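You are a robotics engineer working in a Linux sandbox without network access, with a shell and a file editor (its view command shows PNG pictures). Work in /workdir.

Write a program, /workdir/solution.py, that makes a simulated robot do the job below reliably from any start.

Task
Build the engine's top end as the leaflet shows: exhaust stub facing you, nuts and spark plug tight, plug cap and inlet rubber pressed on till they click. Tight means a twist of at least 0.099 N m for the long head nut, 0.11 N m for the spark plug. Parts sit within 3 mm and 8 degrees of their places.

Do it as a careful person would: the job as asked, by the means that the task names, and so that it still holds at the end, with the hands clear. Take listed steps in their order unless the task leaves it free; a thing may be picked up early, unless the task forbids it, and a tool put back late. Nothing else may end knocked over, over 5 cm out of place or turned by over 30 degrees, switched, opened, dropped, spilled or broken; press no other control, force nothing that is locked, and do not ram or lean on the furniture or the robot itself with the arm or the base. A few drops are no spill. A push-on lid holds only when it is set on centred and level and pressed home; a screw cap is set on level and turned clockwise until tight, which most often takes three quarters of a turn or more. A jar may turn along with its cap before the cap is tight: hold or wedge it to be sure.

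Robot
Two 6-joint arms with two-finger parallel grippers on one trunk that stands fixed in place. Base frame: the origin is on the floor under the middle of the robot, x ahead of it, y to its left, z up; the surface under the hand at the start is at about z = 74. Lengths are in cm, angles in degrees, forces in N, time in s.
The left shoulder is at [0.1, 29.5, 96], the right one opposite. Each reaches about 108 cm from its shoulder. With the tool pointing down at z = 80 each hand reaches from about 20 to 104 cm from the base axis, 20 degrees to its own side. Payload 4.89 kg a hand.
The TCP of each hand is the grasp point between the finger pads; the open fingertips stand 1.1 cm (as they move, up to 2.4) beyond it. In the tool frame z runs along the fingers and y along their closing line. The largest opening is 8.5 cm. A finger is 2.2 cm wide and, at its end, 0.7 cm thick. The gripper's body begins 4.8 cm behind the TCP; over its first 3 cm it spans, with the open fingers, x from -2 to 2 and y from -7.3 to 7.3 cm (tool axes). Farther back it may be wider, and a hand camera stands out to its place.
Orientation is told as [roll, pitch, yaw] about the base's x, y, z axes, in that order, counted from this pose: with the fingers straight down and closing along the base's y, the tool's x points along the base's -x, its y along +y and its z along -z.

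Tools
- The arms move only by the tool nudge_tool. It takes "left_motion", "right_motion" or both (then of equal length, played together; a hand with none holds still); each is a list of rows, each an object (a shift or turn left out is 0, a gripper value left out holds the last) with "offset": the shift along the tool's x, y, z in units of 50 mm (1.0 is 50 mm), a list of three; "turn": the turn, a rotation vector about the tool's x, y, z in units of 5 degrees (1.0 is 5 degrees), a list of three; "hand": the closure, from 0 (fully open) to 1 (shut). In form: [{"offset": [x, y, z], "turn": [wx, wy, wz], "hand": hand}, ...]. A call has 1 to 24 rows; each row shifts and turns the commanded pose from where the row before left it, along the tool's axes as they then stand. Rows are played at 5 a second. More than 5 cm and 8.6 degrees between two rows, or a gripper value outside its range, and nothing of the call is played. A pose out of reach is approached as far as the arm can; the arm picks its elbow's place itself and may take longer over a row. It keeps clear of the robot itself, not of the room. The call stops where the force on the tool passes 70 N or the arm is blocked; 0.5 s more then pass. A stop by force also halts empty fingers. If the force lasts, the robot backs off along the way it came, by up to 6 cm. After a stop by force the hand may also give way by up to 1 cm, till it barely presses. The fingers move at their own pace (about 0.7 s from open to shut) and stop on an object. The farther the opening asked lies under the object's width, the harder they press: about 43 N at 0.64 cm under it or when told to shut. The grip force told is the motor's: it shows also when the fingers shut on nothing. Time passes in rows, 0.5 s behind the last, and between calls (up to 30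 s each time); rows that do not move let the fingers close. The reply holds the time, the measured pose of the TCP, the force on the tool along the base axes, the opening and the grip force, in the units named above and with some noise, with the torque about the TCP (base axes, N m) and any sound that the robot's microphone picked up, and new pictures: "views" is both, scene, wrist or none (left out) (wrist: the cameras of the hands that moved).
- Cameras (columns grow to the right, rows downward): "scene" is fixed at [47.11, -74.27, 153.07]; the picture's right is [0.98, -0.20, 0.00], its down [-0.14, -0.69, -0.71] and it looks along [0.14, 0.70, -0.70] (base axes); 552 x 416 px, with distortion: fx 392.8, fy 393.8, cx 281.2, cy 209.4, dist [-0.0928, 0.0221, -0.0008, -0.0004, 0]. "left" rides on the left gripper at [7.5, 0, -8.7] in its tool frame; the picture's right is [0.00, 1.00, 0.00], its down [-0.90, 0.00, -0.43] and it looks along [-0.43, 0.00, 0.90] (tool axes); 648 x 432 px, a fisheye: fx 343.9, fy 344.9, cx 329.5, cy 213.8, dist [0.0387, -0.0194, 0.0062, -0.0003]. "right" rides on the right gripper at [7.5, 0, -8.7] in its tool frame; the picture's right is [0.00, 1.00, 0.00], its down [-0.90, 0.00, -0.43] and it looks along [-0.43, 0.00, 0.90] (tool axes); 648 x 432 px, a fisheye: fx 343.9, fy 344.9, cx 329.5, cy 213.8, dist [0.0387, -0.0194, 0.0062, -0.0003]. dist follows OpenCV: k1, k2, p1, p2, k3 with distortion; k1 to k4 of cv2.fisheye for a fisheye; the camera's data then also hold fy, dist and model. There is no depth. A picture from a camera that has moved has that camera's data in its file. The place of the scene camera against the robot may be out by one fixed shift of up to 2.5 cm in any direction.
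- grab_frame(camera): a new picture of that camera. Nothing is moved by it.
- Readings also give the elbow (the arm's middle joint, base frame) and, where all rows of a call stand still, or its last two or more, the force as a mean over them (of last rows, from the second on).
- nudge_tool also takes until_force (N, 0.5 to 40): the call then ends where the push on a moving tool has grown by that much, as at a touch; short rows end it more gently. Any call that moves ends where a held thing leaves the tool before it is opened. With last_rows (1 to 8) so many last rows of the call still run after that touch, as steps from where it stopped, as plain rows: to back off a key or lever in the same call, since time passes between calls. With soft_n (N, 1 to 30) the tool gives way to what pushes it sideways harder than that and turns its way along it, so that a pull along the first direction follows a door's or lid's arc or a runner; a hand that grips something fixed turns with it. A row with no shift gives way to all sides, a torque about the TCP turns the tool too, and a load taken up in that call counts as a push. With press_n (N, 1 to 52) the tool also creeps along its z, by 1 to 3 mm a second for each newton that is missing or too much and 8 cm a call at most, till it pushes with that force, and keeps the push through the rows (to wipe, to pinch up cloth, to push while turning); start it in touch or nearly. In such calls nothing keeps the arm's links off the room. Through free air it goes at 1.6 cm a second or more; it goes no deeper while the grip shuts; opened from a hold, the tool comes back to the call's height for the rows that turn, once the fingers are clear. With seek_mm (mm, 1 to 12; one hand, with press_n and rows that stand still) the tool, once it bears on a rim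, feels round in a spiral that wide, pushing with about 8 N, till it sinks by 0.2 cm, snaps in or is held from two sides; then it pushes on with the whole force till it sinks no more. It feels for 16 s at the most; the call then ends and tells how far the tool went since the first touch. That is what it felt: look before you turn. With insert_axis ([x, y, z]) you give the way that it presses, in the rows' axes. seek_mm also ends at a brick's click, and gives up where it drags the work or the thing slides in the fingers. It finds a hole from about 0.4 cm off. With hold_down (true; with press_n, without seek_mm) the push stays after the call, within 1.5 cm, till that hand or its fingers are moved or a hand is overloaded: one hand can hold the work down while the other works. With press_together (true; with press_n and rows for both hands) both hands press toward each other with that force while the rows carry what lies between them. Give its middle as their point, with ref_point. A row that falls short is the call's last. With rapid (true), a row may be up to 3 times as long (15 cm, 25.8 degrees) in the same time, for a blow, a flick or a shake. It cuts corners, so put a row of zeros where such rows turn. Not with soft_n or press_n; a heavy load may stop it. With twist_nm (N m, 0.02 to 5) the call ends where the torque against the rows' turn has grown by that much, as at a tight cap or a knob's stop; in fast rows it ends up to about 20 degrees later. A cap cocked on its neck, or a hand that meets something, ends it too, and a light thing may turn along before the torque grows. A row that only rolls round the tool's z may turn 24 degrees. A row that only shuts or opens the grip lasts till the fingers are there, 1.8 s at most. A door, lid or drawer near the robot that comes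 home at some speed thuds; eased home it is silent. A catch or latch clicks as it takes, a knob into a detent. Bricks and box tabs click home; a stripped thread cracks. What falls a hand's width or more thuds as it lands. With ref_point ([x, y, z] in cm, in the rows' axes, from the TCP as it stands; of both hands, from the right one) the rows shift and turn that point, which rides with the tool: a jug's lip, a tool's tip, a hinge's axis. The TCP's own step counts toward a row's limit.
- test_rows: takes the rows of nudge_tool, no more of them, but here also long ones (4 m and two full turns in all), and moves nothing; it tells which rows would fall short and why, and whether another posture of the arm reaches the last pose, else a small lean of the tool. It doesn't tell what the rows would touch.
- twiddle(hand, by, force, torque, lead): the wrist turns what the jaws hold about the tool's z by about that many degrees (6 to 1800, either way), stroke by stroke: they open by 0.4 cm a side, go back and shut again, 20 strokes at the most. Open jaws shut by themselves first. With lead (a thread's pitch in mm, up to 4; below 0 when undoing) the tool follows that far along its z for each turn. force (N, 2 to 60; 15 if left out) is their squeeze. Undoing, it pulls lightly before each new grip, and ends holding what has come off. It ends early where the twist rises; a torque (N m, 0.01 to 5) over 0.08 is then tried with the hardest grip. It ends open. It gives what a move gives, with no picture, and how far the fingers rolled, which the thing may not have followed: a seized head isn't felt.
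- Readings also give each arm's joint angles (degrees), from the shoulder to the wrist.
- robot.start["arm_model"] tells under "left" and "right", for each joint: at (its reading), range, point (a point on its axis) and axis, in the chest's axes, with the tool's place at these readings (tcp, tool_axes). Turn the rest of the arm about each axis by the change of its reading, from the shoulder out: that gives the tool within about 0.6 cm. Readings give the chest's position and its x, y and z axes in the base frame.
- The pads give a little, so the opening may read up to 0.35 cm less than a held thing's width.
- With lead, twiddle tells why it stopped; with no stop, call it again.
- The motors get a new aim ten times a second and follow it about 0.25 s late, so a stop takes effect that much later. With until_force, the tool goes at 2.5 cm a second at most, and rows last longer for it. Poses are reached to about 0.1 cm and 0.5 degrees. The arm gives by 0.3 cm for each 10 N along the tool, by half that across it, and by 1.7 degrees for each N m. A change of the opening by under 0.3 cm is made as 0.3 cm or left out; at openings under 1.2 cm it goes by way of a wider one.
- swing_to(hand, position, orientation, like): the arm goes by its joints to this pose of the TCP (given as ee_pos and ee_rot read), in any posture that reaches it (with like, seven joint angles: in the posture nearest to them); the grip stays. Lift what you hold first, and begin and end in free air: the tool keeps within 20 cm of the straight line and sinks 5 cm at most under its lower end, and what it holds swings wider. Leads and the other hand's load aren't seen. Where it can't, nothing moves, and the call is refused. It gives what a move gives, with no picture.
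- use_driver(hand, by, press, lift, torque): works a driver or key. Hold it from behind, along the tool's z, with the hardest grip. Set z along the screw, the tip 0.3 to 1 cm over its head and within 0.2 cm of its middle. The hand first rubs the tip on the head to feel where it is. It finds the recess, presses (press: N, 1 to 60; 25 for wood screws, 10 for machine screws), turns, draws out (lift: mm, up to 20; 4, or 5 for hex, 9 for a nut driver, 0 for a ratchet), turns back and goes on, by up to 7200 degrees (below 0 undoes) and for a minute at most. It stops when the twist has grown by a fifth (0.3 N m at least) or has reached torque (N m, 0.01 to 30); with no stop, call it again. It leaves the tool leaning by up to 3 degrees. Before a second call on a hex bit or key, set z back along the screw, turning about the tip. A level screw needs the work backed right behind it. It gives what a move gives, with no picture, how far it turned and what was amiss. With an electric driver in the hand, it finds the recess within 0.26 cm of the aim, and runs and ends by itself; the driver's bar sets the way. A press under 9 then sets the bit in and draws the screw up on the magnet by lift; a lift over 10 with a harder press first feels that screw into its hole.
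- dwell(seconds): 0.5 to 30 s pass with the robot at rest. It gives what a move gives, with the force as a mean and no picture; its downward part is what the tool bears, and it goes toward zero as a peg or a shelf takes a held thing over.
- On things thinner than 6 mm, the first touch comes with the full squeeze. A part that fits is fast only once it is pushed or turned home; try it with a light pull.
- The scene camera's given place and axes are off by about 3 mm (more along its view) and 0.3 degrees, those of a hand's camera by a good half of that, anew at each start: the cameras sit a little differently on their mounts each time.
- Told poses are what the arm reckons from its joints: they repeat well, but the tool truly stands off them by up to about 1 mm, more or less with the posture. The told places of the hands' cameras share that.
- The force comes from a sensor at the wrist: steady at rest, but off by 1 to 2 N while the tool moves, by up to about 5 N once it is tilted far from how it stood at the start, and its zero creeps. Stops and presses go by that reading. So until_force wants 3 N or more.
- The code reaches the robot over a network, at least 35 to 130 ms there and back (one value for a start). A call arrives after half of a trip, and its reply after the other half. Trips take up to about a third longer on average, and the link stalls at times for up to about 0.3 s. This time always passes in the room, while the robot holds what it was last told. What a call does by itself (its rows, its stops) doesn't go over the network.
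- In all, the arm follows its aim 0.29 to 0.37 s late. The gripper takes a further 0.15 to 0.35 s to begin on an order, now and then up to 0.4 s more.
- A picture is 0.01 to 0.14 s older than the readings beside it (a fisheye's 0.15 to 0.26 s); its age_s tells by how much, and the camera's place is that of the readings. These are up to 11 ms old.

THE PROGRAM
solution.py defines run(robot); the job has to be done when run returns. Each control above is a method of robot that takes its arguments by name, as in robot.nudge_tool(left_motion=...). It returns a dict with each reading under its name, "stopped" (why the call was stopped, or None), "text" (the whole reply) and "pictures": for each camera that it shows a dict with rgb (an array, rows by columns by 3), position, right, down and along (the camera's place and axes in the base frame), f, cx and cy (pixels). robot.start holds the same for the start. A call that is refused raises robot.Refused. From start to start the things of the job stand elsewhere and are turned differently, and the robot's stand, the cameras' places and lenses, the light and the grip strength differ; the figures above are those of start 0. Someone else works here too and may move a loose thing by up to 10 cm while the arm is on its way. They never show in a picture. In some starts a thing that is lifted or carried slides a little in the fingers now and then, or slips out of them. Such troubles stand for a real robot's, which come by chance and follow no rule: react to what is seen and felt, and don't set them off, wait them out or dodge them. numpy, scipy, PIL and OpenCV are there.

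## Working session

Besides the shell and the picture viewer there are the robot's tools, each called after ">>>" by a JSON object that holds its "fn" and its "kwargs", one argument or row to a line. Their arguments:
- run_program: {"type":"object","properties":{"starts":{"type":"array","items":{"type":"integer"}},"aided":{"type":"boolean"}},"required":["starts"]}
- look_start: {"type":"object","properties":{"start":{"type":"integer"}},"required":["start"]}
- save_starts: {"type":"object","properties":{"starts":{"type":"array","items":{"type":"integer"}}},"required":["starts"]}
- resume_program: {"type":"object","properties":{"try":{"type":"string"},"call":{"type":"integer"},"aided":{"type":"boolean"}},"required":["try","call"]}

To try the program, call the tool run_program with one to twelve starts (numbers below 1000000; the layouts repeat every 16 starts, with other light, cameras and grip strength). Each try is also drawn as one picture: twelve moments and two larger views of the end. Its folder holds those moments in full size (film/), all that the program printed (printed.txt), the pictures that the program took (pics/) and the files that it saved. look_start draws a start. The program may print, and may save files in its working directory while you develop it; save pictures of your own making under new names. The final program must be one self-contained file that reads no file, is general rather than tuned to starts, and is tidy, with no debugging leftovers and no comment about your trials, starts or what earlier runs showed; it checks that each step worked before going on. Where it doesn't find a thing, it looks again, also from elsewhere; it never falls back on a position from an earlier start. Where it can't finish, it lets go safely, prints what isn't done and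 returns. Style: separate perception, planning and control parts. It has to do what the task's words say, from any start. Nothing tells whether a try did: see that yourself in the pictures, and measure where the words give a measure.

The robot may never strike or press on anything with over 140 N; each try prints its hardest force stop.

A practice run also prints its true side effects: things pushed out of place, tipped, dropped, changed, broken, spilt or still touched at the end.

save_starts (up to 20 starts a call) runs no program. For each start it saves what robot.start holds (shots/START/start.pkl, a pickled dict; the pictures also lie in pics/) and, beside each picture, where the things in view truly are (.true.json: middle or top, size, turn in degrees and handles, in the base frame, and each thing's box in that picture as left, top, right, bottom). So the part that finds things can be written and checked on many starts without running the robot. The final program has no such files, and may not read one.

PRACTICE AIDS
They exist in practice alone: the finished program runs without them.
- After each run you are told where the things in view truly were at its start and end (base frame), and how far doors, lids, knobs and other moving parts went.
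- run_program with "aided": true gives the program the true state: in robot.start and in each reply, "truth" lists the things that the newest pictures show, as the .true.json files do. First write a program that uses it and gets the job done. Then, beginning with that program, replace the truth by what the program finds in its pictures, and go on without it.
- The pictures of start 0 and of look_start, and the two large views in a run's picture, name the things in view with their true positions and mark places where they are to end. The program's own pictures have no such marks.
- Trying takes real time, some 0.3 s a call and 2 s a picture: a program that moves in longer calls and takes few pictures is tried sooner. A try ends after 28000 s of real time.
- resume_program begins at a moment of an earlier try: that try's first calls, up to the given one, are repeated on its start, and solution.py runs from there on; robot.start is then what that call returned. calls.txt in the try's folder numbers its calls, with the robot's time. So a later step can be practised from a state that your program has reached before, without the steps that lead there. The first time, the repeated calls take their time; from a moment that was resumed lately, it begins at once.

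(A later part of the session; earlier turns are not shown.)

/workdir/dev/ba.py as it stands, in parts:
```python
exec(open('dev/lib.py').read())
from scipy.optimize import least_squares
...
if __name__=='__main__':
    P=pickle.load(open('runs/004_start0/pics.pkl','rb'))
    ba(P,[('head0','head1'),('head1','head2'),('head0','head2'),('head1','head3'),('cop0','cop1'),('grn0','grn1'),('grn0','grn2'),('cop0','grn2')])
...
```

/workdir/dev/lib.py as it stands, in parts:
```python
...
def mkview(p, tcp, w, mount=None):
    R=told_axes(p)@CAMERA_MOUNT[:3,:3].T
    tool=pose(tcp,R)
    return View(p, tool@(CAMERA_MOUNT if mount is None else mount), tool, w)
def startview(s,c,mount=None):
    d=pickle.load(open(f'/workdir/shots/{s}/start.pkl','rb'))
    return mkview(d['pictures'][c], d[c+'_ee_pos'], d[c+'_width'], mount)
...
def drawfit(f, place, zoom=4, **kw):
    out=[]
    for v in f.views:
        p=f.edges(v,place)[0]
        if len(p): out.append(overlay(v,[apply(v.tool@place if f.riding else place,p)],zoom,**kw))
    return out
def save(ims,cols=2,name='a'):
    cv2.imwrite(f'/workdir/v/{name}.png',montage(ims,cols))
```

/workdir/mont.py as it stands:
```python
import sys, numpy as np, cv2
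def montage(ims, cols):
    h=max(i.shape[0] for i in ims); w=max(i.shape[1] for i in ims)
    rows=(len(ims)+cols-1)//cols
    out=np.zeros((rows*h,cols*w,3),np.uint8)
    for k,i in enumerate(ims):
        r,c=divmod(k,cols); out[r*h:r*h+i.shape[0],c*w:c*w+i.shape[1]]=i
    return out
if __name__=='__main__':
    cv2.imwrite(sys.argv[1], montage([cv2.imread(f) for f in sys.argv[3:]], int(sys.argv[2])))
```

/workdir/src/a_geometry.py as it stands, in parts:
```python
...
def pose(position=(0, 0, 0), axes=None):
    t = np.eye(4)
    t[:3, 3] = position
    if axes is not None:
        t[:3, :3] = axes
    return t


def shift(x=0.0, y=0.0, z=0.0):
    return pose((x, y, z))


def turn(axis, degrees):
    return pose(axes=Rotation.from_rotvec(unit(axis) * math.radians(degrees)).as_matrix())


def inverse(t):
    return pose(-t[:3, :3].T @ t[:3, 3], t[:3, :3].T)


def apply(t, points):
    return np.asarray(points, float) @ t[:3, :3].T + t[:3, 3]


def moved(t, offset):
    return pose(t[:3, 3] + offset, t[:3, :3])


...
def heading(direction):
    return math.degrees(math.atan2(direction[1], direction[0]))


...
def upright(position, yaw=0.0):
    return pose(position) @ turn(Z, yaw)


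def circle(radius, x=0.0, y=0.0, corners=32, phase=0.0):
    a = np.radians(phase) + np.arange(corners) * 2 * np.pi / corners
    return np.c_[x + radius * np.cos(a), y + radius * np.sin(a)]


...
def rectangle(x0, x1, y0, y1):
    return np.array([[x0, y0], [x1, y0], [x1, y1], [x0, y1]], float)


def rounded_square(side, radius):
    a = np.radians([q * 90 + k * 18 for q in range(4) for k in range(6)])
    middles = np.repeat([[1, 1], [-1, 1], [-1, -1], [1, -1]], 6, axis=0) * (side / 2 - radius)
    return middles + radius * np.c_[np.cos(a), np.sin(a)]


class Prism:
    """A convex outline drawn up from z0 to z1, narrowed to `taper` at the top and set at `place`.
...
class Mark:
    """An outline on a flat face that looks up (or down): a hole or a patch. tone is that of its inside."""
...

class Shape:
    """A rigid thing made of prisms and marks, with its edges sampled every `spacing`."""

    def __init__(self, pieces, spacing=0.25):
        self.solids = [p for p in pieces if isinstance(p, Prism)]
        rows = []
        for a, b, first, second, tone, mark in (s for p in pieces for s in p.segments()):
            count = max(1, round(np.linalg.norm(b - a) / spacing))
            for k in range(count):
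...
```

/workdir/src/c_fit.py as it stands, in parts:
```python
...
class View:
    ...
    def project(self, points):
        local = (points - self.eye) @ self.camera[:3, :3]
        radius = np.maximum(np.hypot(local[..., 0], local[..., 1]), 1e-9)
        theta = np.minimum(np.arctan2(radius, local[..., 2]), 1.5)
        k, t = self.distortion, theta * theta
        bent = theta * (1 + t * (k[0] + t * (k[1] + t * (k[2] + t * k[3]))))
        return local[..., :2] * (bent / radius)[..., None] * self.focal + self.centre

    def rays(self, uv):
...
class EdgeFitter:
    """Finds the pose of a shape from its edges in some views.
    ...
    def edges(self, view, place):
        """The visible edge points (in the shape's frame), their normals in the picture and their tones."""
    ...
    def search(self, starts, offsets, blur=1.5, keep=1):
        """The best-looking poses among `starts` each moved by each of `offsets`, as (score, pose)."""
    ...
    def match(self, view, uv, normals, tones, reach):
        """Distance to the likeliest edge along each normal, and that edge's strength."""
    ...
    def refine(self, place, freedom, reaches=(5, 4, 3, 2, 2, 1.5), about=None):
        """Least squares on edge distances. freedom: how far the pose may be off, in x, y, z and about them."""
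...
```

View /workdir/v/a.png

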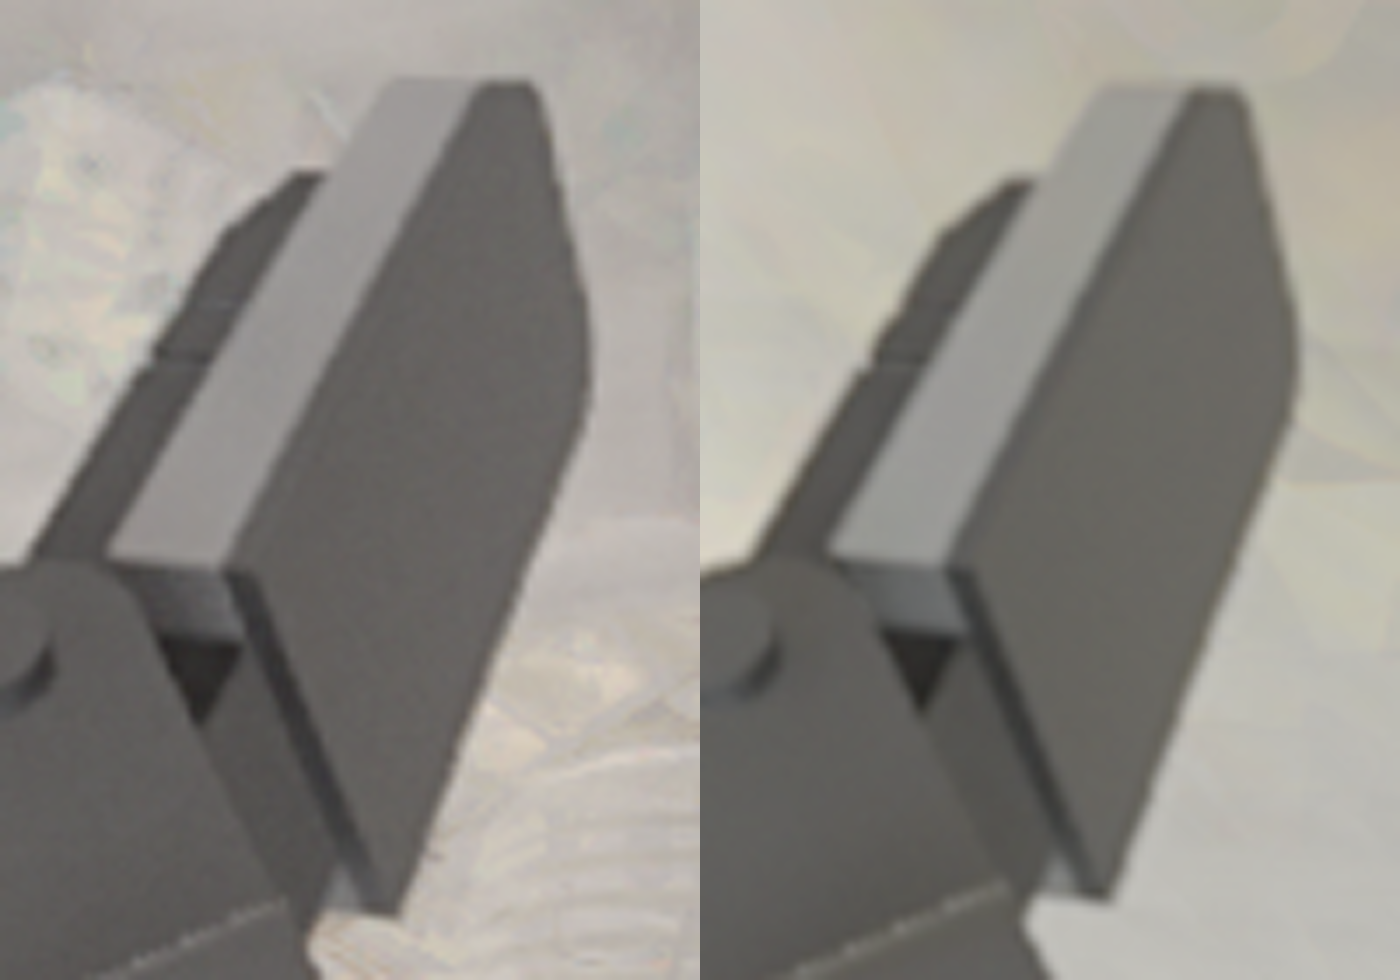

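```bash
cd /workdir; python3 - <<'E'
import re
s=open('src/a_geometry.py').read()
s=s.replace('''class Shape:''','''class Line:
    """A single edge that shows from the side `facing`; tone is that of the side away from `outward`."""

    def __init__(self, start, end, facing, outward, tone):
        self.edge = np.array(start, float), np.array(end, float), facing, outward, tone, True

    def segments(self):
        yield self.edge


class Shape:''')
open('src/a_geometry.py','w').write(s)
E
cat > dev/pads.py <<'E'
exec(open('dev/lib.py').read())
def lines(q,s):
    a0,a1,b,c,d0,d1,e,f=q; y=lambda v:s*(4.265+v); tip=1.1
    return [Line((1.1,y(a0),tip-3.6),(1.1,y(a1),tip-0.5),X,s*Y,-1),
      Line((1.1,y(b),tip-3.6),(1.1,y(b),tip-1.5),X,s*Y,1),
      Line((1.1,y(0.25),tip-c),(1.1,y(0.55),tip-c),X,-Z,1),
      Line((-1.1,y(d0),tip-3.4),(-1.1,y(d1),tip-0.5),X,-s*Y,-1),
      Line((-0.7,y(0),tip+e),(0.7,y(0),tip+e),X,Z,-1),
      Line((1.0,y(0.05),tip+f),(1.0,y(0.25),tip+f),X,Z,-1)]
def model(q): return Shape(lines(q,1)+lines(q,-1),0.05)
V=[startview(s,c) for s in range(56) for c in ('left','right')]
g=np.array([[x,y,z] for x in np.arange(-.4,.41,.05) for y in np.arange(-.4,.41,.05) for z in (-.2,0,.2)])
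q=np.array([.14,.14,.68,3.75,0,0,0,-.1])
poses=None
for it in range(6):
    sh=model(q); R=[]
    for i,v in enumerate(V):
        f=EdgeFitter(sh,[v],riding=True,hand=False)
        p=f.search([np.eye(4)],g,1.0)[0][1] if it<2 else poses[i].pose
        R.append(f.refine(pose(p[:3,3]),[.3,.3,.3,.15,.15,.15],reaches=(3,2,2,1.5),about=CAMERA_MOUNT[:3,3]))
    poses=R
    T=np.array([r.pose[:3,3] for r in R]); m=T.mean(0)
    # solve offsets with the mean pose taken out
    A=[];B=[]
    for v,r in zip(V,R):
        f=EdgeFitter(sh,[v],riding=True,hand=False)
        pts,n,t=f.edges(v,r.pose)
        if len(pts)!=len(sh.points): continue
        uv=v.project(apply(v.tool@r.pose,pts)); d,st=f.match(v,uv,n,t,3)
        d=d+np.sum((uv-v.project(apply(v.tool@moved(r.pose,-m),pts)))*n,1)
        B.append(np.where(st>5,d,np.nan))
    d=np.nanmedian(B,0)
    J=[]
    for k in range(8):
        q2=q.copy(); q2[k]+=1e-3
        J.append(np.sum((v.project(apply(v.tool@r.pose,model(q2).points))-uv)*n,1)/1e-3)
    J=np.array(J).T; ok=np.isfinite(d)
    dq=np.linalg.lstsq(J[ok],d[ok],rcond=None)[0]; q=q+dq
    print(it,'mean',m,'std',T.std(0),'support',np.percentile([r.support for r in R],[0,10,50]),'q',q,'rms',np.sqrt(np.mean((d[ok]-J[ok]@dq)**2)))
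print([r.pose[:3,3] for r in R[:2]], R[0].spread)
P=pickle.load(open('runs/004_start0/pics.pkl','rb'))
for side in ('left','right'):
    T=[]
    for n,p in P.items():
        if p['side']==side and p['w']>8.4:
            v=mkview(p,p['tcp'],p['w']); f=EdgeFitter(model(q),[v],riding=True,hand=False)
            r=f.refine(f.search([np.eye(4)],g,1.0)[0][1],[.3,.3,.3,.15,.15,.15],reaches=(3,2,2,1.5),about=CAMERA_MOUNT[:3,3])
            T.append(np.r_[r.pose[:3,3],Rotation.from_matrix(r.pose[:3,:3]).as_rotvec(degrees=True)])
    print(side,np.mean(T,0),np.std(T,0))
E
python3 dev/pads.py
```

```text
0 mean [ 0.02  -0.001  0.05 ] std [0.128 0.108 0.194] support [0.895 0.935 0.973] q [ 0.156  0.157  0.67   3.682  0.01   0.012  0.053 -0.136] rms 0.05111270634765155
1 mean [-0.    -0.001 -0.001] std [0.128 0.108 0.194] support [0.917 0.963 0.993] q [ 0.155  0.157  0.67   3.683  0.01   0.012  0.052 -0.136] rms 0.04272084862317408
2 mean [-0.    -0.001 -0.   ] std [0.128 0.108 0.195] support [0.917 0.963 0.993] q [ 0.155  0.157  0.67   3.684  0.009  0.012  0.053 -0.136] rms 0.04376769279681008
3 mean [ 0.    -0.001 -0.   ] std [0.128 0.108 0.195] support [0.92  0.963 0.993] q [ 0.155  0.157  0.67   3.684  0.009  0.012  0.053 -0.136] rms 0.04315808275175365
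4 mean [ 0.    -0.001 -0.   ] std [0.128 0.108 0.195] support [0.917 0.963 0.993] q [ 0.155  0.157  0.67   3.684  0.009  0.012  0.053 -0.136] rms 0.04318623394343256
5 mean [ 0.    -0.001 -0.   ] std [0.128 0.108 0.195] support [0.917 0.963 0.993] q [ 0.155  0.157  0.67   3.684  0.009  0.012  0.053 -0.136] rms 0.043693458534368526
[array([-0.016, -0.072, -0.172]), array([-0.208, -0.136,  0.055])] [0.015 0.025 0.016 0.001 0.002 0.002]
left [-0.016 -0.071 -0.171  0.124 -0.034 -0.022] [0.001 0.001 0.002 0.008 0.007 0.012]
right [-0.207 -0.136  0.054  0.141  0.032 -0.062] [0.001 0.001 0.002 0.01  0.008 0.013]
```

```bash
cd /workdir; cat > src/b_shapes.py <<'E'


# ======================================================================================
# What the hand and the things of the job look like
# ======================================================================================

CAMERA_MOUNT = pose((7.5, 0, -8.7)) @ turn(Y, -25.5) @ turn(Z, 90)
FULL_OPENING = 8.53


def fingertip(width):
    """How far the fingertips stand beyond the TCP at this opening."""
    return float(np.interp(width, [0, 1.7, 2.5, 3.4, 4.25, 5.4, 6.44, 7.5, 8.53],
                           [2.42, 2.44, 2.41, 2.35, 2.26, 2.08, 1.85, 1.53, 1.1]))


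def open_pad_edges():
    """The sharp edges of the fully open fingers, against which a hand camera's seat is measured."""
    lines = []
    for s in (-1, 1):
        lines += [Line((1.1, s * 4.421, -2.5), (1.1, s * 4.421, 0.6), X, s * Y, -1),
                  Line((1.1, s * 4.935, -2.5), (1.1, s * 4.935, -0.4), X, s * Y, 1),
                  Line((1.1, s * 4.515, -2.584), (1.1, s * 4.815, -2.584), X, -Z, 1),
                  Line((-1.1, s * 4.275, -2.3), (-1.1, s * 4.275, 0.6), X, -s * Y, -1),
                  Line((-0.7, s * 4.265, 1.153), (0.7, s * 4.265, 1.153), X, Z, -1),
                  Line((1.0, s * 4.315, 0.964), (1.0, s * 4.515, 0.964), X, Z, -1)]
    return Shape(lines, 0.05)


def hand_shape(width):
    """The fingers, their links and the gripper's body as the hand's own camera sees them."""
    tip, half = fingertip(width), width / 2
    pieces = [Prism(rectangle(-2.0, 2.0, -7.3, 7.3), -9.0, -5.6, edges='')]
    for s in (-1, 1):
        pieces += [Prism(rectangle(-1.1, 1.1, *sorted((s * half, s * (half + 0.75)))), tip - 3.75, tip, edges=''),
                   Prism(rectangle(-0.8, 0.8, *sorted((s * half, s * (half + 1.4)))), tip - 4.5, tip - 0.6, edges=''),
                   Prism(rectangle(-1.95, 1.95, *sorted((s * (half + 0.2), s * (half + 3.4)))), -8.0, tip - 3.7, edges='')]
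    return Shape(pieces)
E
cat >> dev/lib.py <<'E'
def calib(p,tcp):
    v=mkview(p,tcp,8.53); f=EdgeFitter(open_pad_edges(),[v],riding=True,hand=False)
    g=np.array([[x,y,z] for x in np.arange(-.5,.51,.05) for y in np.arange(-.5,.51,.05) for z in (-.4,-.2,0,.2,.4)])
    r=f.refine(f.search([np.eye(4)],g,1.0)[0][1],[.3,.3,.3,.15,.15,.15],reaches=(3,2,2,1.5),about=CAMERA_MOUNT[:3,3])
    return inverse(r.pose)@CAMERA_MOUNT
def loadviews(path):
    P=pickle.load(open(path,'rb')); M={}
    for n,p in P.items():
        if p['side'] not in M and p['w']>8.4: M[p['side']]=calib(p,p['tcp'])
    return {n:mkview(p,p['tcp'],p['w'],M[p['side']]) for n,p in P.items()}
def tri(obs,flip=True):
    A=np.zeros((3,3));b=np.zeros(3)
    for v,uv in obs:
        r=v.rays(np.array([647-uv[0],431-uv[1]] if flip else uv,float));M=np.eye(3)-np.outer(r,r);A+=M;b+=M@v.eye
    return np.linalg.solve(A,b)
def ortho(v,frame,half,res=0.02,grid=1.0,gamma=1.0):
    """frame x -> up in image, y -> left"""
    g=np.arange(half,-half,-res); G=np.stack(np.meshgrid(g,g,indexing='ij'),-1); G=np.dstack([G,np.zeros(G.shape[:2])])
    uv=v.project(apply(frame,G)).astype(np.float32)
    im=cv2.remap(v.rgb,uv,None,cv2.INTER_CUBIC)[...,::-1]; im=np.ascontiguousarray(((np.clip(im,0,255)/255)**gamma*255).astype(np.uint8))
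    if grid:
        for a in np.arange(-int(half),half,grid):
            for b in np.arange(-int(half),half,grid):
                cv2.circle(im,(int(round((half-b)/res)),int(round((half-a)/res))),2 if (a==0 or b==0) else 1,(0,0,255),-1)
    return im
def fitdims(make,q,views,place,freedom,steps=6,fixed=(),reach=(3,3,2,2,1.5,1.5),**kw):
    q=dict(q); names=[k for k in q if k not in fixed]
    for it in range(steps):
        sh=make(**q); f=EdgeFitter(sh,views,**kw); r=f.refine(place,freedom,reaches=(reach[it],)*2); place=r.pose
        from scipy.spatial import cKDTree
        alts=[]
        for k in names:
            s2=make(**{**q,k:q[k]+1e-4})
            if len(s2.points)!=len(sh.points): s2=make(**{**q,k:q[k]-1e-4}); alts.append((sh.points-s2.points)/1e-4)
            else: alts.append((s2.points-sh.points)/1e-4)
        tree=cKDTree(sh.points); A=[];D=[];W=[]
        fr=np.maximum(freedom,1e-4)*np.r_[1,1,1,np.radians([1,1,1])]
        for v in views:
            p,n,t=f.edges(v,place)
            if not len(p): continue
            idx=tree.query(p)[1]; w=apply(place,p); uv=v.project(w); d,st=f.match(v,uv,n,t,reach[it])
            S=np.stack([np.sum((v.project(w+1e-3*e)-uv)*n,1)*1e3 for e in (X,Y,Z)],1)
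            A.append(np.c_[np.stack([np.sum(S*(a[idx]@place[:3,:3].T),1) for a in alts],1),S,np.cross(w-place[:3,3],S)]);D.append(d);W.append(st**2/(st**2+36))
        A=np.vstack(A);D=np.concatenate(D);W=np.concatenate(W);x=np.zeros(A.shape[1]);pr=np.diag(np.r_[np.full(len(names),4.0),fr**-2.0])
        for _ in range(5):
            w=W/(1+((D-A@x)/(0.4*reach[it]))**2)**2; H=(A.T*w)@A+pr; x=np.linalg.solve(H,(A.T*w)@D)
        for k,dx in zip(names,x): q[k]+=dx
        x=x[len(names):]; place=pose(place[:3,3]+x[:3],Rotation.from_rotvec(x[3:]).as_matrix()@place[:3,:3])
    sd=np.sqrt(np.diag(np.linalg.inv(H)))
    print(' '.join(f'{k}={q[k]:.3f}({s:.2f})' for k,s in zip(names,sd)),'| at',place[:3,3],'yaw %.2f'%heading(place[:3,0]),'z',place[:3,2],'support %.2f'%r.support)
    return q,place,EdgeFitter(make(**q),views,**kw)
E
python3 - <<'E'
exec(open('dev/lib.py').read())
V=loadviews('runs/004_start0/pics.pkl')
a,b=V['eng0'],V['eng2']
for n,p,q in (('FL',(306,143),(313,147)),('FR',(417,144),(313,75)),('NL',(302,248),(424,148)),('NR',(427,248),(405,76)),('piston',(357,233),(356,161)),('spigot',(470,259),(345,110)),('boltNL',(273,342),(390,307)),('deck FLbase',(311,223),(313,224))):
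    print(n,tri([(a,p),(b,q)]))
save([ortho(V['eng0'],shift(70.6,5.8-3,87.5),12,0.03),ortho(V['eng3'],shift(70.6,5.8-3,87.5),12,0.03),ortho(V['eng0'],shift(70.6,5.8-3,74.8),14,0.035),ortho(V['eng3'],shift(70.6,5.8-3,74.8),14,0.035)],2)
E
```

```text
FL [72.355  5.772 97.381]
FR [72.444 -0.067 97.235]
NL [66.567  5.824 97.535]
NR [66.661  0.161 97.4  ]
piston [69.525  2.81  92.011]
spigot [69.476 -6.986 86.689]
boltNL [64.337  9.83  75.128]
deck FLbase [72.414  5.658 87.451]
```

View /workdir/v/a.png

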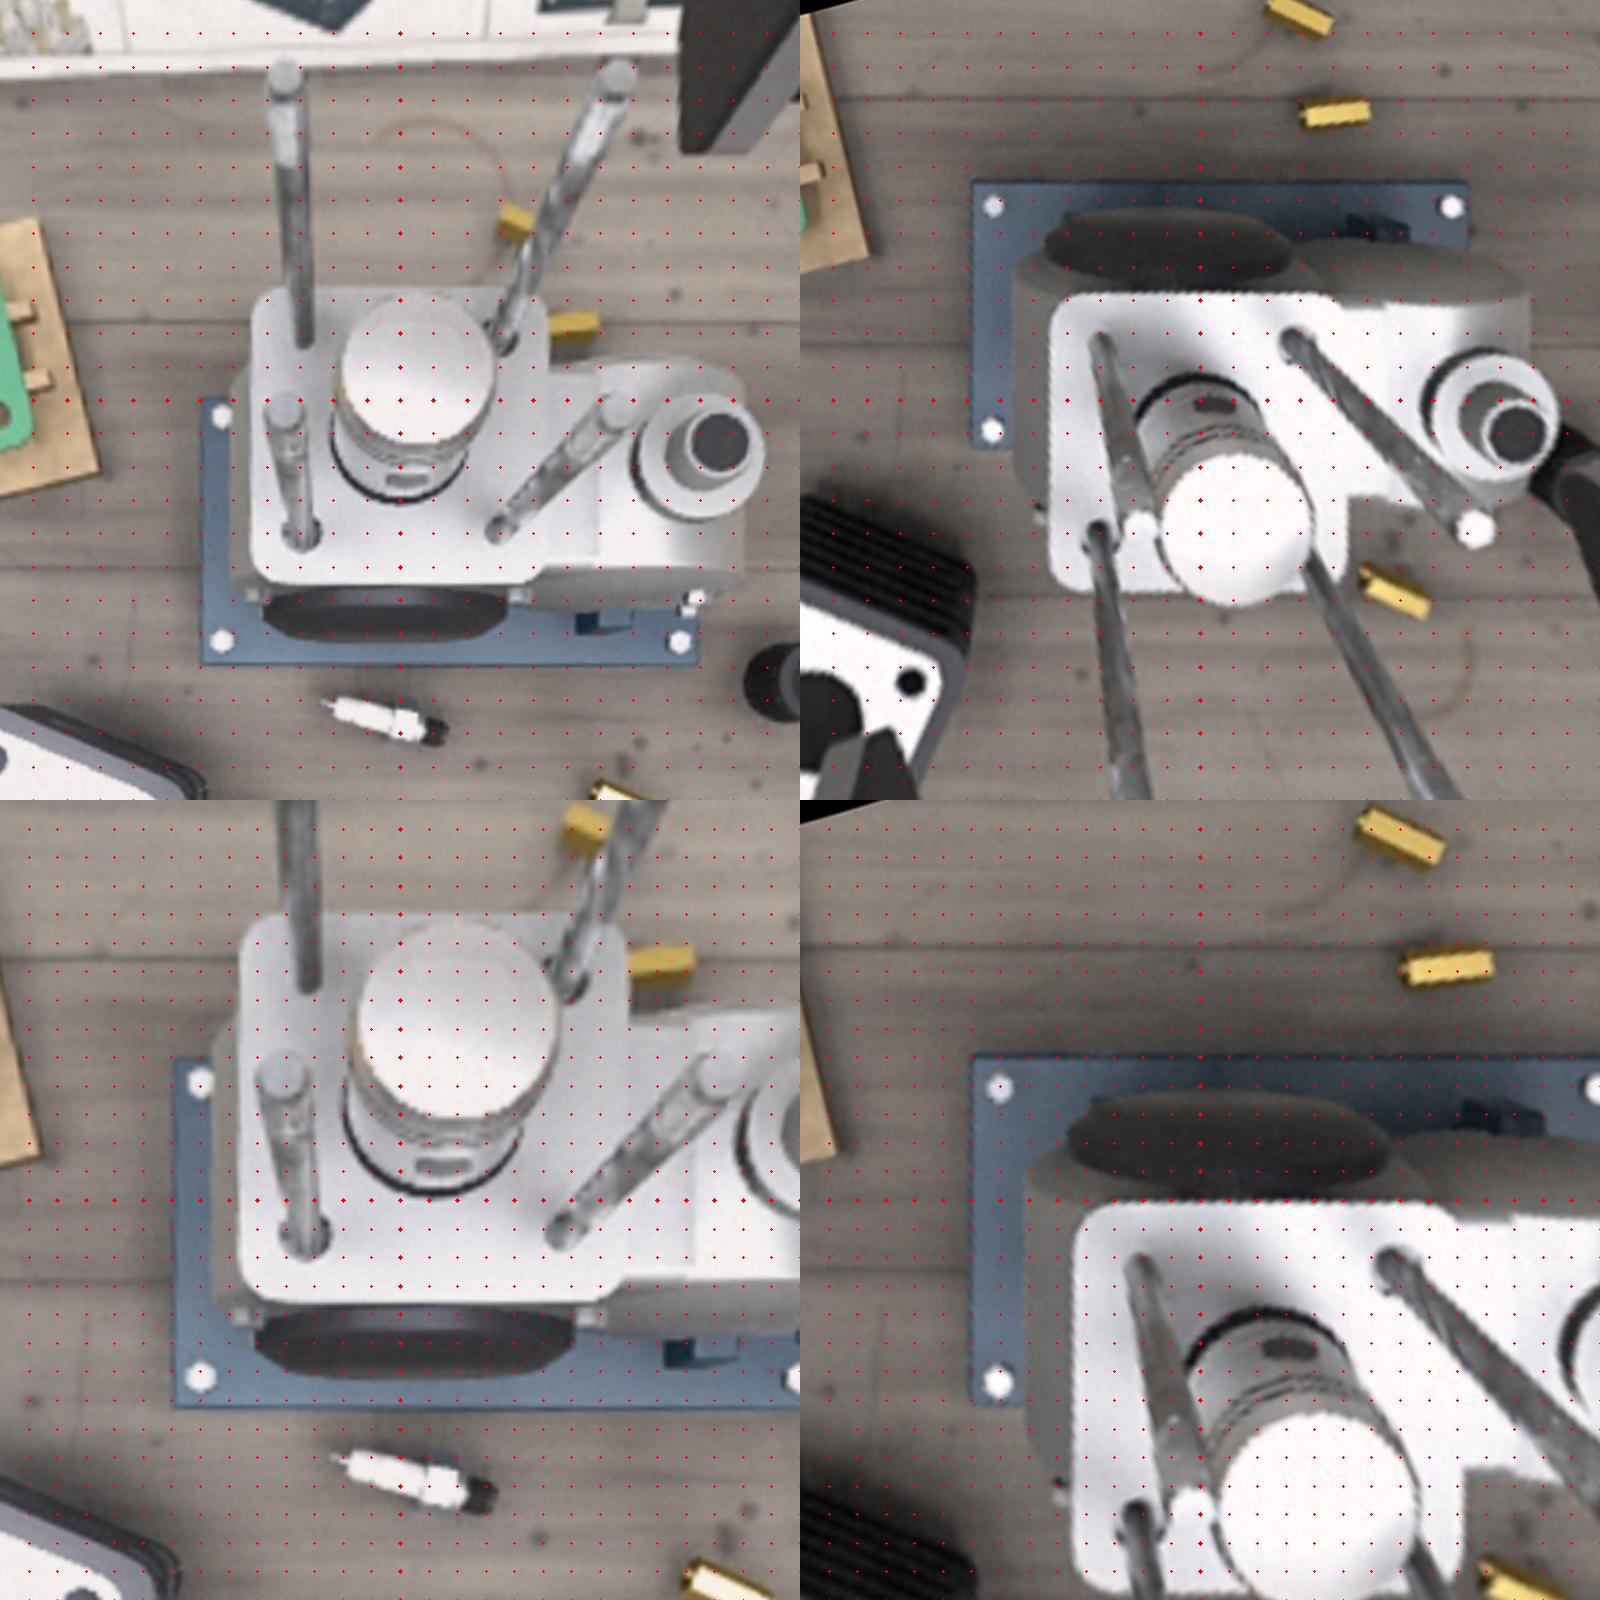

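```bash
cd /workdir; cat > dev/m_eng.py <<'E'
exec(open('dev/lib.py').read())
V=loadviews('runs/004_start0/pics.pkl')
def along_x(y,z): return pose((0,y,z))@turn(Y,90)
def make(pitch,rs,top,tr,tl,deck,side,rad,rp,hp,sy,sr,sz,sh,fr,fz,px,py0,py1,pz,cr,cz,cx,br,bx,r2,z2,x2,y2,cb):
    P=[Prism(rounded_square(side,rad),deck-0.6,deck,edges='t'),Prism(circle(rp),deck,hp,edges='ts'),
       Prism(circle(sr,0,sy),fz,sz,edges='ts'),Mark(circle(sh,0,sy),sz),Prism(circle(fr,0,sy),fz-1.2,fz,edges='t'),
       Prism(rectangle(-px,px,py0,py1),0,pz,edges='t'),Prism(rectangle(-4.1,4.1,-4.1,4.1),8,deck-0.6,edges=''),
       Prism(circle(cr),-cx,cx,place=along_x(0,cz),edges='s'),Prism(circle(br),-bx,bx,place=along_x(0,cz),edges='tb',tone=-1),
       Prism(circle(r2),-x2,x2,place=along_x(y2,z2),edges='tbs')]
    for a in (-1,1):
        for b in (-1,1):
            P+=[Prism(circle(rs,a*pitch,b*pitch,16),deck,top-tl,edges='s'),Prism(circle(rs,a*pitch,b*pitch,16),top-tl,top,taper=tr/rs,edges='ts')]
        P.append(Mark(circle(cb,a*pitch,-a*pitch),deck))
    return Shape(P)
q=dict(pitch=2.9,rs=.37,top=23.4,tr=.27,tl=.3,deck=13.3,side=8.9,rad=1.0,rp=1.85,hp=18,sy=-9.8,sr=1.05,sz=12.7,sh=.85,fr=2.0,fz=11.2,px=6.2,py0=-14.3,py1=7.9,pz=.8,cr=5.4,cz=7,cx=4,br=4.4,bx=4.8,r2=4.2,z2=6,x2=3.5,y2=-9,cb=.62)
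views=[V[n] for n in ('eng0','eng1','eng2','eng3','eng4','bar1','bar2','rub0','rub1','plug0','plug1')]
p=shift(69.5,2.85,74)
for k in range(2): q,p,f=fitdims(make,q,views,p,[1,1,0,0,0,3],reach=(6,5,4,3,2,1.5) if k==0 else (3,3,2,2,1.5,1.5))
save([drawfit(f,p,2.5)[i] for i in (0,3,5,7,8,10)],3)
E
python3 dev/m_eng.py
```

```text
pitch=2.900(0.00) rs=0.370(0.00) top=23.668(0.01) tr=0.305(0.00) tl=0.384(0.11) deck=13.794(0.01) side=8.841(0.01) rad=1.031(0.03) rp=1.960(0.01) hp=18.741(0.01) sy=-9.822(0.01) sr=0.856(0.01) sz=13.187(0.02) sh=0.859(0.01) fr=2.070(0.01) fz=11.273(0.03) px=6.033(0.01) py0=-14.875(0.01) py1=7.850(0.01) pz=0.601(0.01) cr=5.793(0.01) cz=7.142(0.03) cx=3.999(0.50) br=4.391(0.02) bx=4.948(0.01) r2=4.596(0.01) z2=6.678(0.01) x2=3.395(0.01) y2=-8.673(0.02) cb=0.600(0.01) | at [69.448  2.895 74.   ] yaw -0.15 z [-0.  0.  1.] support 0.73
pitch=2.900(0.00) rs=0.370(0.00) top=23.667(0.01) tr=0.304(0.00) tl=0.309(0.13) deck=13.795(0.01) side=8.841(0.01) rad=1.029(0.03) rp=1.963(0.01) hp=18.744(0.01) sy=-9.821(0.01) sr=0.856(0.01) sz=13.187(0.02) sh=0.858(0.01) fr=2.063(0.01) fz=11.258(0.03) px=6.033(0.01) py0=-14.875(0.01) py1=7.850(0.01) pz=0.601(0.01) cr=5.789(0.01) cz=7.124(0.03) cx=3.999(0.50) br=4.393(0.02) bx=4.947(0.01) r2=4.597(0.01) z2=6.681(0.01) x2=3.396(0.01) y2=-8.669(0.02) cb=0.601(0.01) | at [69.448  2.895 74.   ] yaw -0.15 z [-0.  0.  1.] support 0.73
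```

View /workdir/v/a.png

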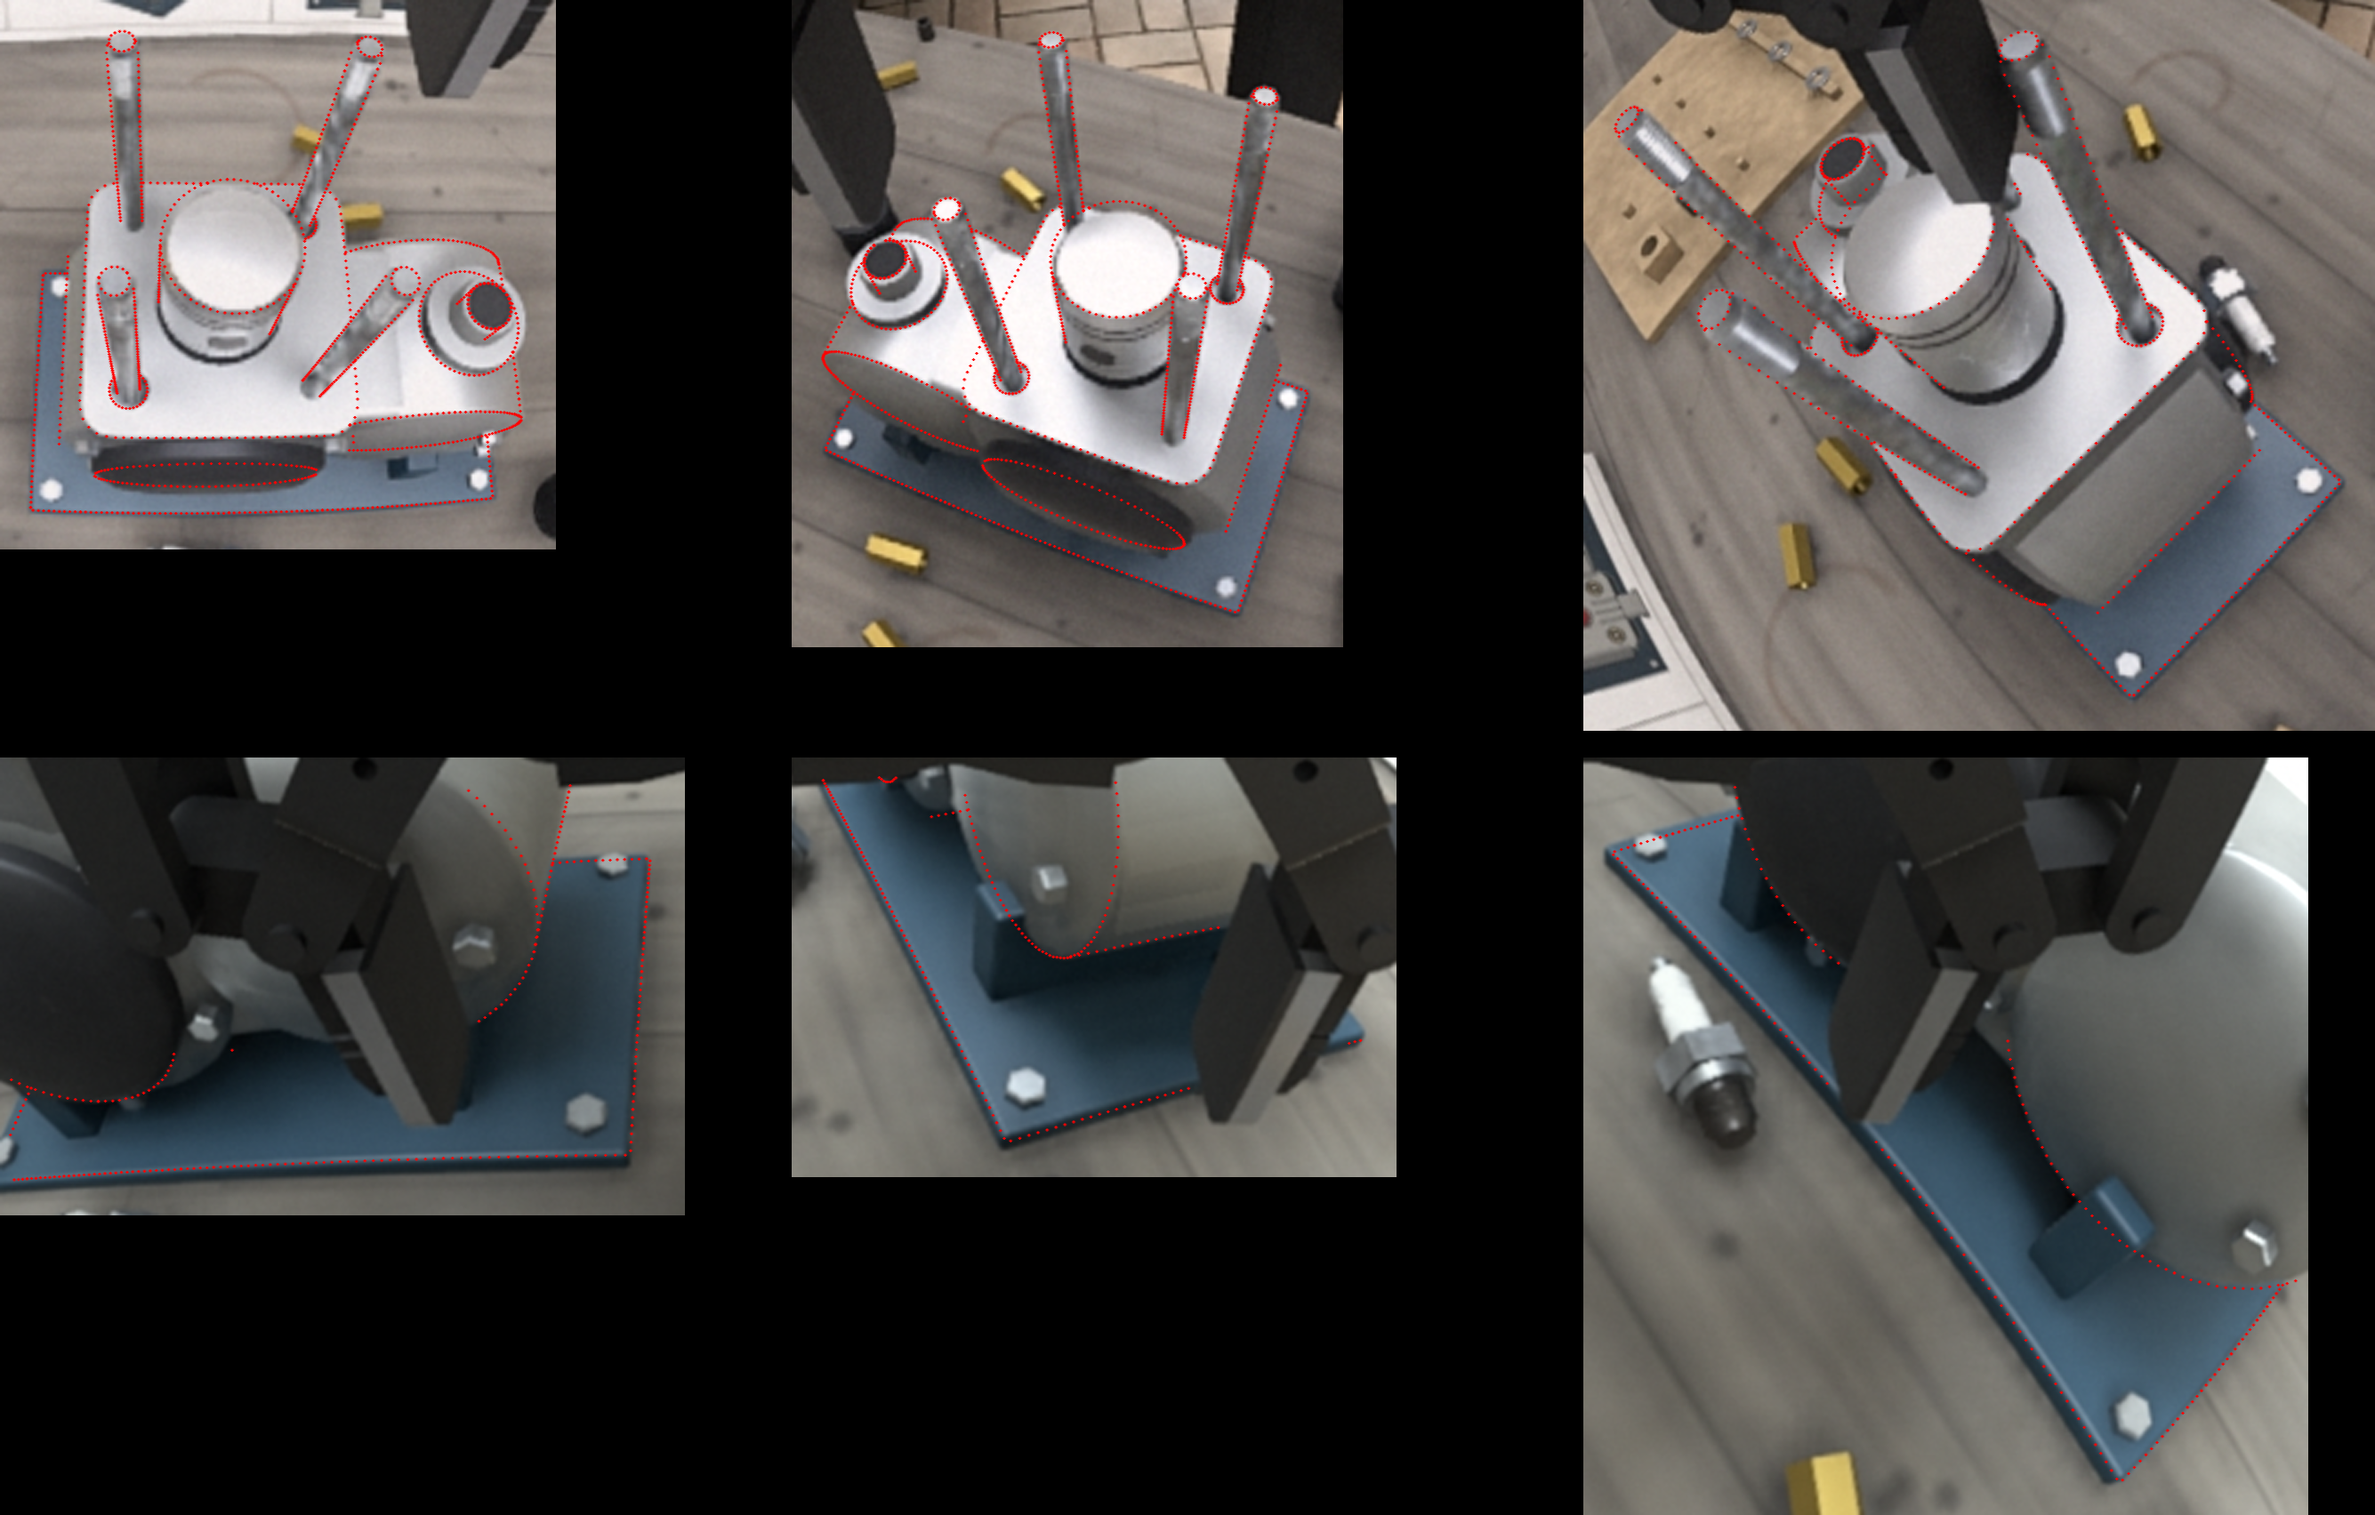

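```bash
cd /workdir; cat > dev/m_parts.py <<'E'
exec(open('dev/lib.py').read())
V=loadviews('runs/004_start0/pics.pkl')
ims=[]
Q=[(a*2.9,b*2.9) for a in (-1,1) for b in (-1,1)]
def vs(*n): return [V[k] for k in n]
def head(side,rad,h,hole,br,bh,ph,fh,fo,fl,fi,fx0,fx1,ft):
    P=[Prism(rounded_square(side,rad),0,h),Prism(circle(br),h,bh,edges='ts'),Mark(circle(ph),bh)]+[Mark(circle(hole,*c),h) for c in Q]
    for s in (-1,1):
        P.append(Prism(rectangle(-fl,fl,s*fo-ft,s*fo+ft),h,fh,edges='ts'))
        for y in (-fi,0,fi): P.append(Prism(rectangle(*sorted((s*fx0,s*fx1)),y-ft,y+ft),h,fh,edges='ts'))
    return Shape(P)
q,p,f=fitdims(head,dict(side=9.6,rad=1.4,h=1.0,hole=.45,br=1.3,bh=2.4,ph=.7,fh=2.5,fo=4.55,fl=3.6,fi=1.2,fx0=2,fx1=4.7,ft=.12),vs('head0','head1','head2','head3'),upright((55.7,35.2,74),136),[1,1,0,0,0,5],reach=(5,4,3,2,1.5,1.5))
ims+=drawfit(f,p,2.5)[:2]
def gasket(side,rad,bore,hole,z): return Shape([Prism(rounded_square(side,rad),z-.2,z,edges='t'),Mark(circle(bore),z,0)]+[Mark(circle(hole,*c),z,0) for c in Q])
q,p,f=fitdims(gasket,dict(side=8.8,rad=1,bore=2.2,hole=.68,z=1.9),vs('grn0','grn1','grn2','cop0'),upright((76.5,23.3,74),-76),[1,1,0,0,0,5],reach=(5,4,3,2,1.5,1.5)); ims+=drawfit(f,p,3)[:1]
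q,p,f=fitdims(gasket,dict(side=8.0,rad=1,bore=2.0,hole=.5,z=1.9),vs('grn0','cop1','grn2','cop0'),upright((73.1,36.9,74),-76),[1,1,0,0,0,5],reach=(5,4,3,2,1.5,1.5)); ims+=drawfit(f,p,3)[1:2]
def barrel(side,rad,top,bore,hole,fs,fr,fz,sr,sl,sz):
    return Shape([Prism(rounded_square(side,rad),fz,top,edges='t',tone=1),Prism(rounded_square(fs,fr),0.2,fz,edges='t'),Mark(circle(bore),top)]+[Mark(circle(hole,*c),top) for c in Q]+[Prism(circle(sr),sl-.5,sl,place=shift(z=sz)@turn(Y,-90))])
q,p,f=fitdims(barrel,dict(side=8.0,rad=1,top=6.8,bore=2.0,hole=.65,fs=9.6,fr=1.4,fz=6.4,sr=1.6,sl=7.3,sz=2.6),vs('bar1','bar2','eng2','eng4','head0','head1','head3'),upright((54.9,18.05,74),67),[1,1,0,0,0,5],reach=(6,4,3,2,1.5,1.5)); d=drawfit(f,p,3); ims+=[d[1],d[4]]
def tube(ro,ri,h): return Shape([Prism(circle(ro),0,h,tone=-1),Mark(circle(ri),h)],0.1)
q,p,f=fitdims(tube,dict(ro=.6,ri=.45,h=1.6),vs('dow0','dow1','dow2'),upright((78.3,-27.1,74.9)),[1,1,0.2,0,0,0]); ims+=drawfit(f,p,8)[:1]
q,p,f=fitdims(tube,dict(ro=.6,ri=.45,h=1.6),vs('nut0','nut1','nut2'),upright((45.9,-21.7,74)),[1,1,0.2,0,0,0]); ims+=drawfit(f,p,8)[:1]
c=tri([(V['rub0'],(363,165)),(V['rub1'],(369,220))]); print(c)
q,p,f=fitdims(tube,dict(ro=1.65,ri=1.1,h=3),vs('rub0','rub1','nut1','nut0'),upright((c[0],c[1],74)),[1,1,0.2,0,0,0],reach=(6,4,3,2,1.5,1.5)); ims+=drawfit(f,p,6)[:3]
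def washer(ro,ri,z): return Shape([Prism(circle(ro),z-.2,z,edges='t'),Mark(circle(ri),z,0)],0.1)
q,p,f=fitdims(washer,dict(ro=.85,ri=.45,z=1.9),vs('wash0','wash1','wash2','dow2'),upright((68.2,-33.2,74)),[1,1,0,0,0,0]); ims+=drawfit(f,p,9)[1:2]
save(ims,4)
E
python3 dev/m_parts.py
```

```text
side=9.622(0.01) rad=1.229(0.02) h=1.177(0.01) hole=0.440(0.00) br=1.392(0.01) bh=2.560(0.01) ph=0.714(0.01) fh=2.537(0.01) fo=4.499(0.00) fl=3.673(0.01) fi=1.202(0.00) fx0=2.004(0.01) fx1=4.677(0.01) ft=0.122(0.00) | at [55.713 35.142 74.   ] yaw 136.16 z [-0.  0.  1.] support 0.87
side=8.776(0.01) rad=1.010(0.04) bore=2.146(0.01) hole=0.633(0.00) z=1.933(0.01) | at [76.452 23.25  74.   ] yaw -76.30 z [-0. -0.  1.] support 0.99
side=8.003(0.01) rad=1.019(0.03) bore=2.045(0.00) hole=0.446(0.00) z=1.909(0.00) | at [73.136 36.827 74.   ] yaw -76.20 z [ 0. -0.  1.] support 0.99
side=7.472(0.03) rad=0.196(0.10) top=6.754(0.02) bore=2.068(0.04) hole=0.551(0.01) fs=10.420(0.02) fr=3.090(0.08) fz=6.485(0.02) sr=1.565(0.05) sl=7.144(0.05) sz=3.110(0.13) | at [54.862 17.866 74.   ] yaw 66.26 z [0. 0. 1.] support 0.24
ro=0.585(0.01) ri=0.420(0.01) h=1.607(0.03) | at [ 78.348 -26.983  74.872] yaw -0.00 z [-0.  0.  1.] support 0.84
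ro=0.589(0.01) ri=0.428(0.00) h=1.629(0.05) | at [ 45.896 -21.62   73.925] yaw 0.00 z [0. 0. 1.] support 0.79
[ 62.487 -16.03   77.198]
ro=1.806(0.00) ri=1.231(0.01) h=2.941(0.01) | at [ 62.521 -16.119  74.038] yaw -0.00 z [0. 0. 1.] support 0.85
ro=0.884(0.00) ri=0.452(0.01) z=1.912(0.01) | at [ 68.183 -33.114  74.   ] yaw 0.00 z [-0. -0.  1.] support 0.95
```

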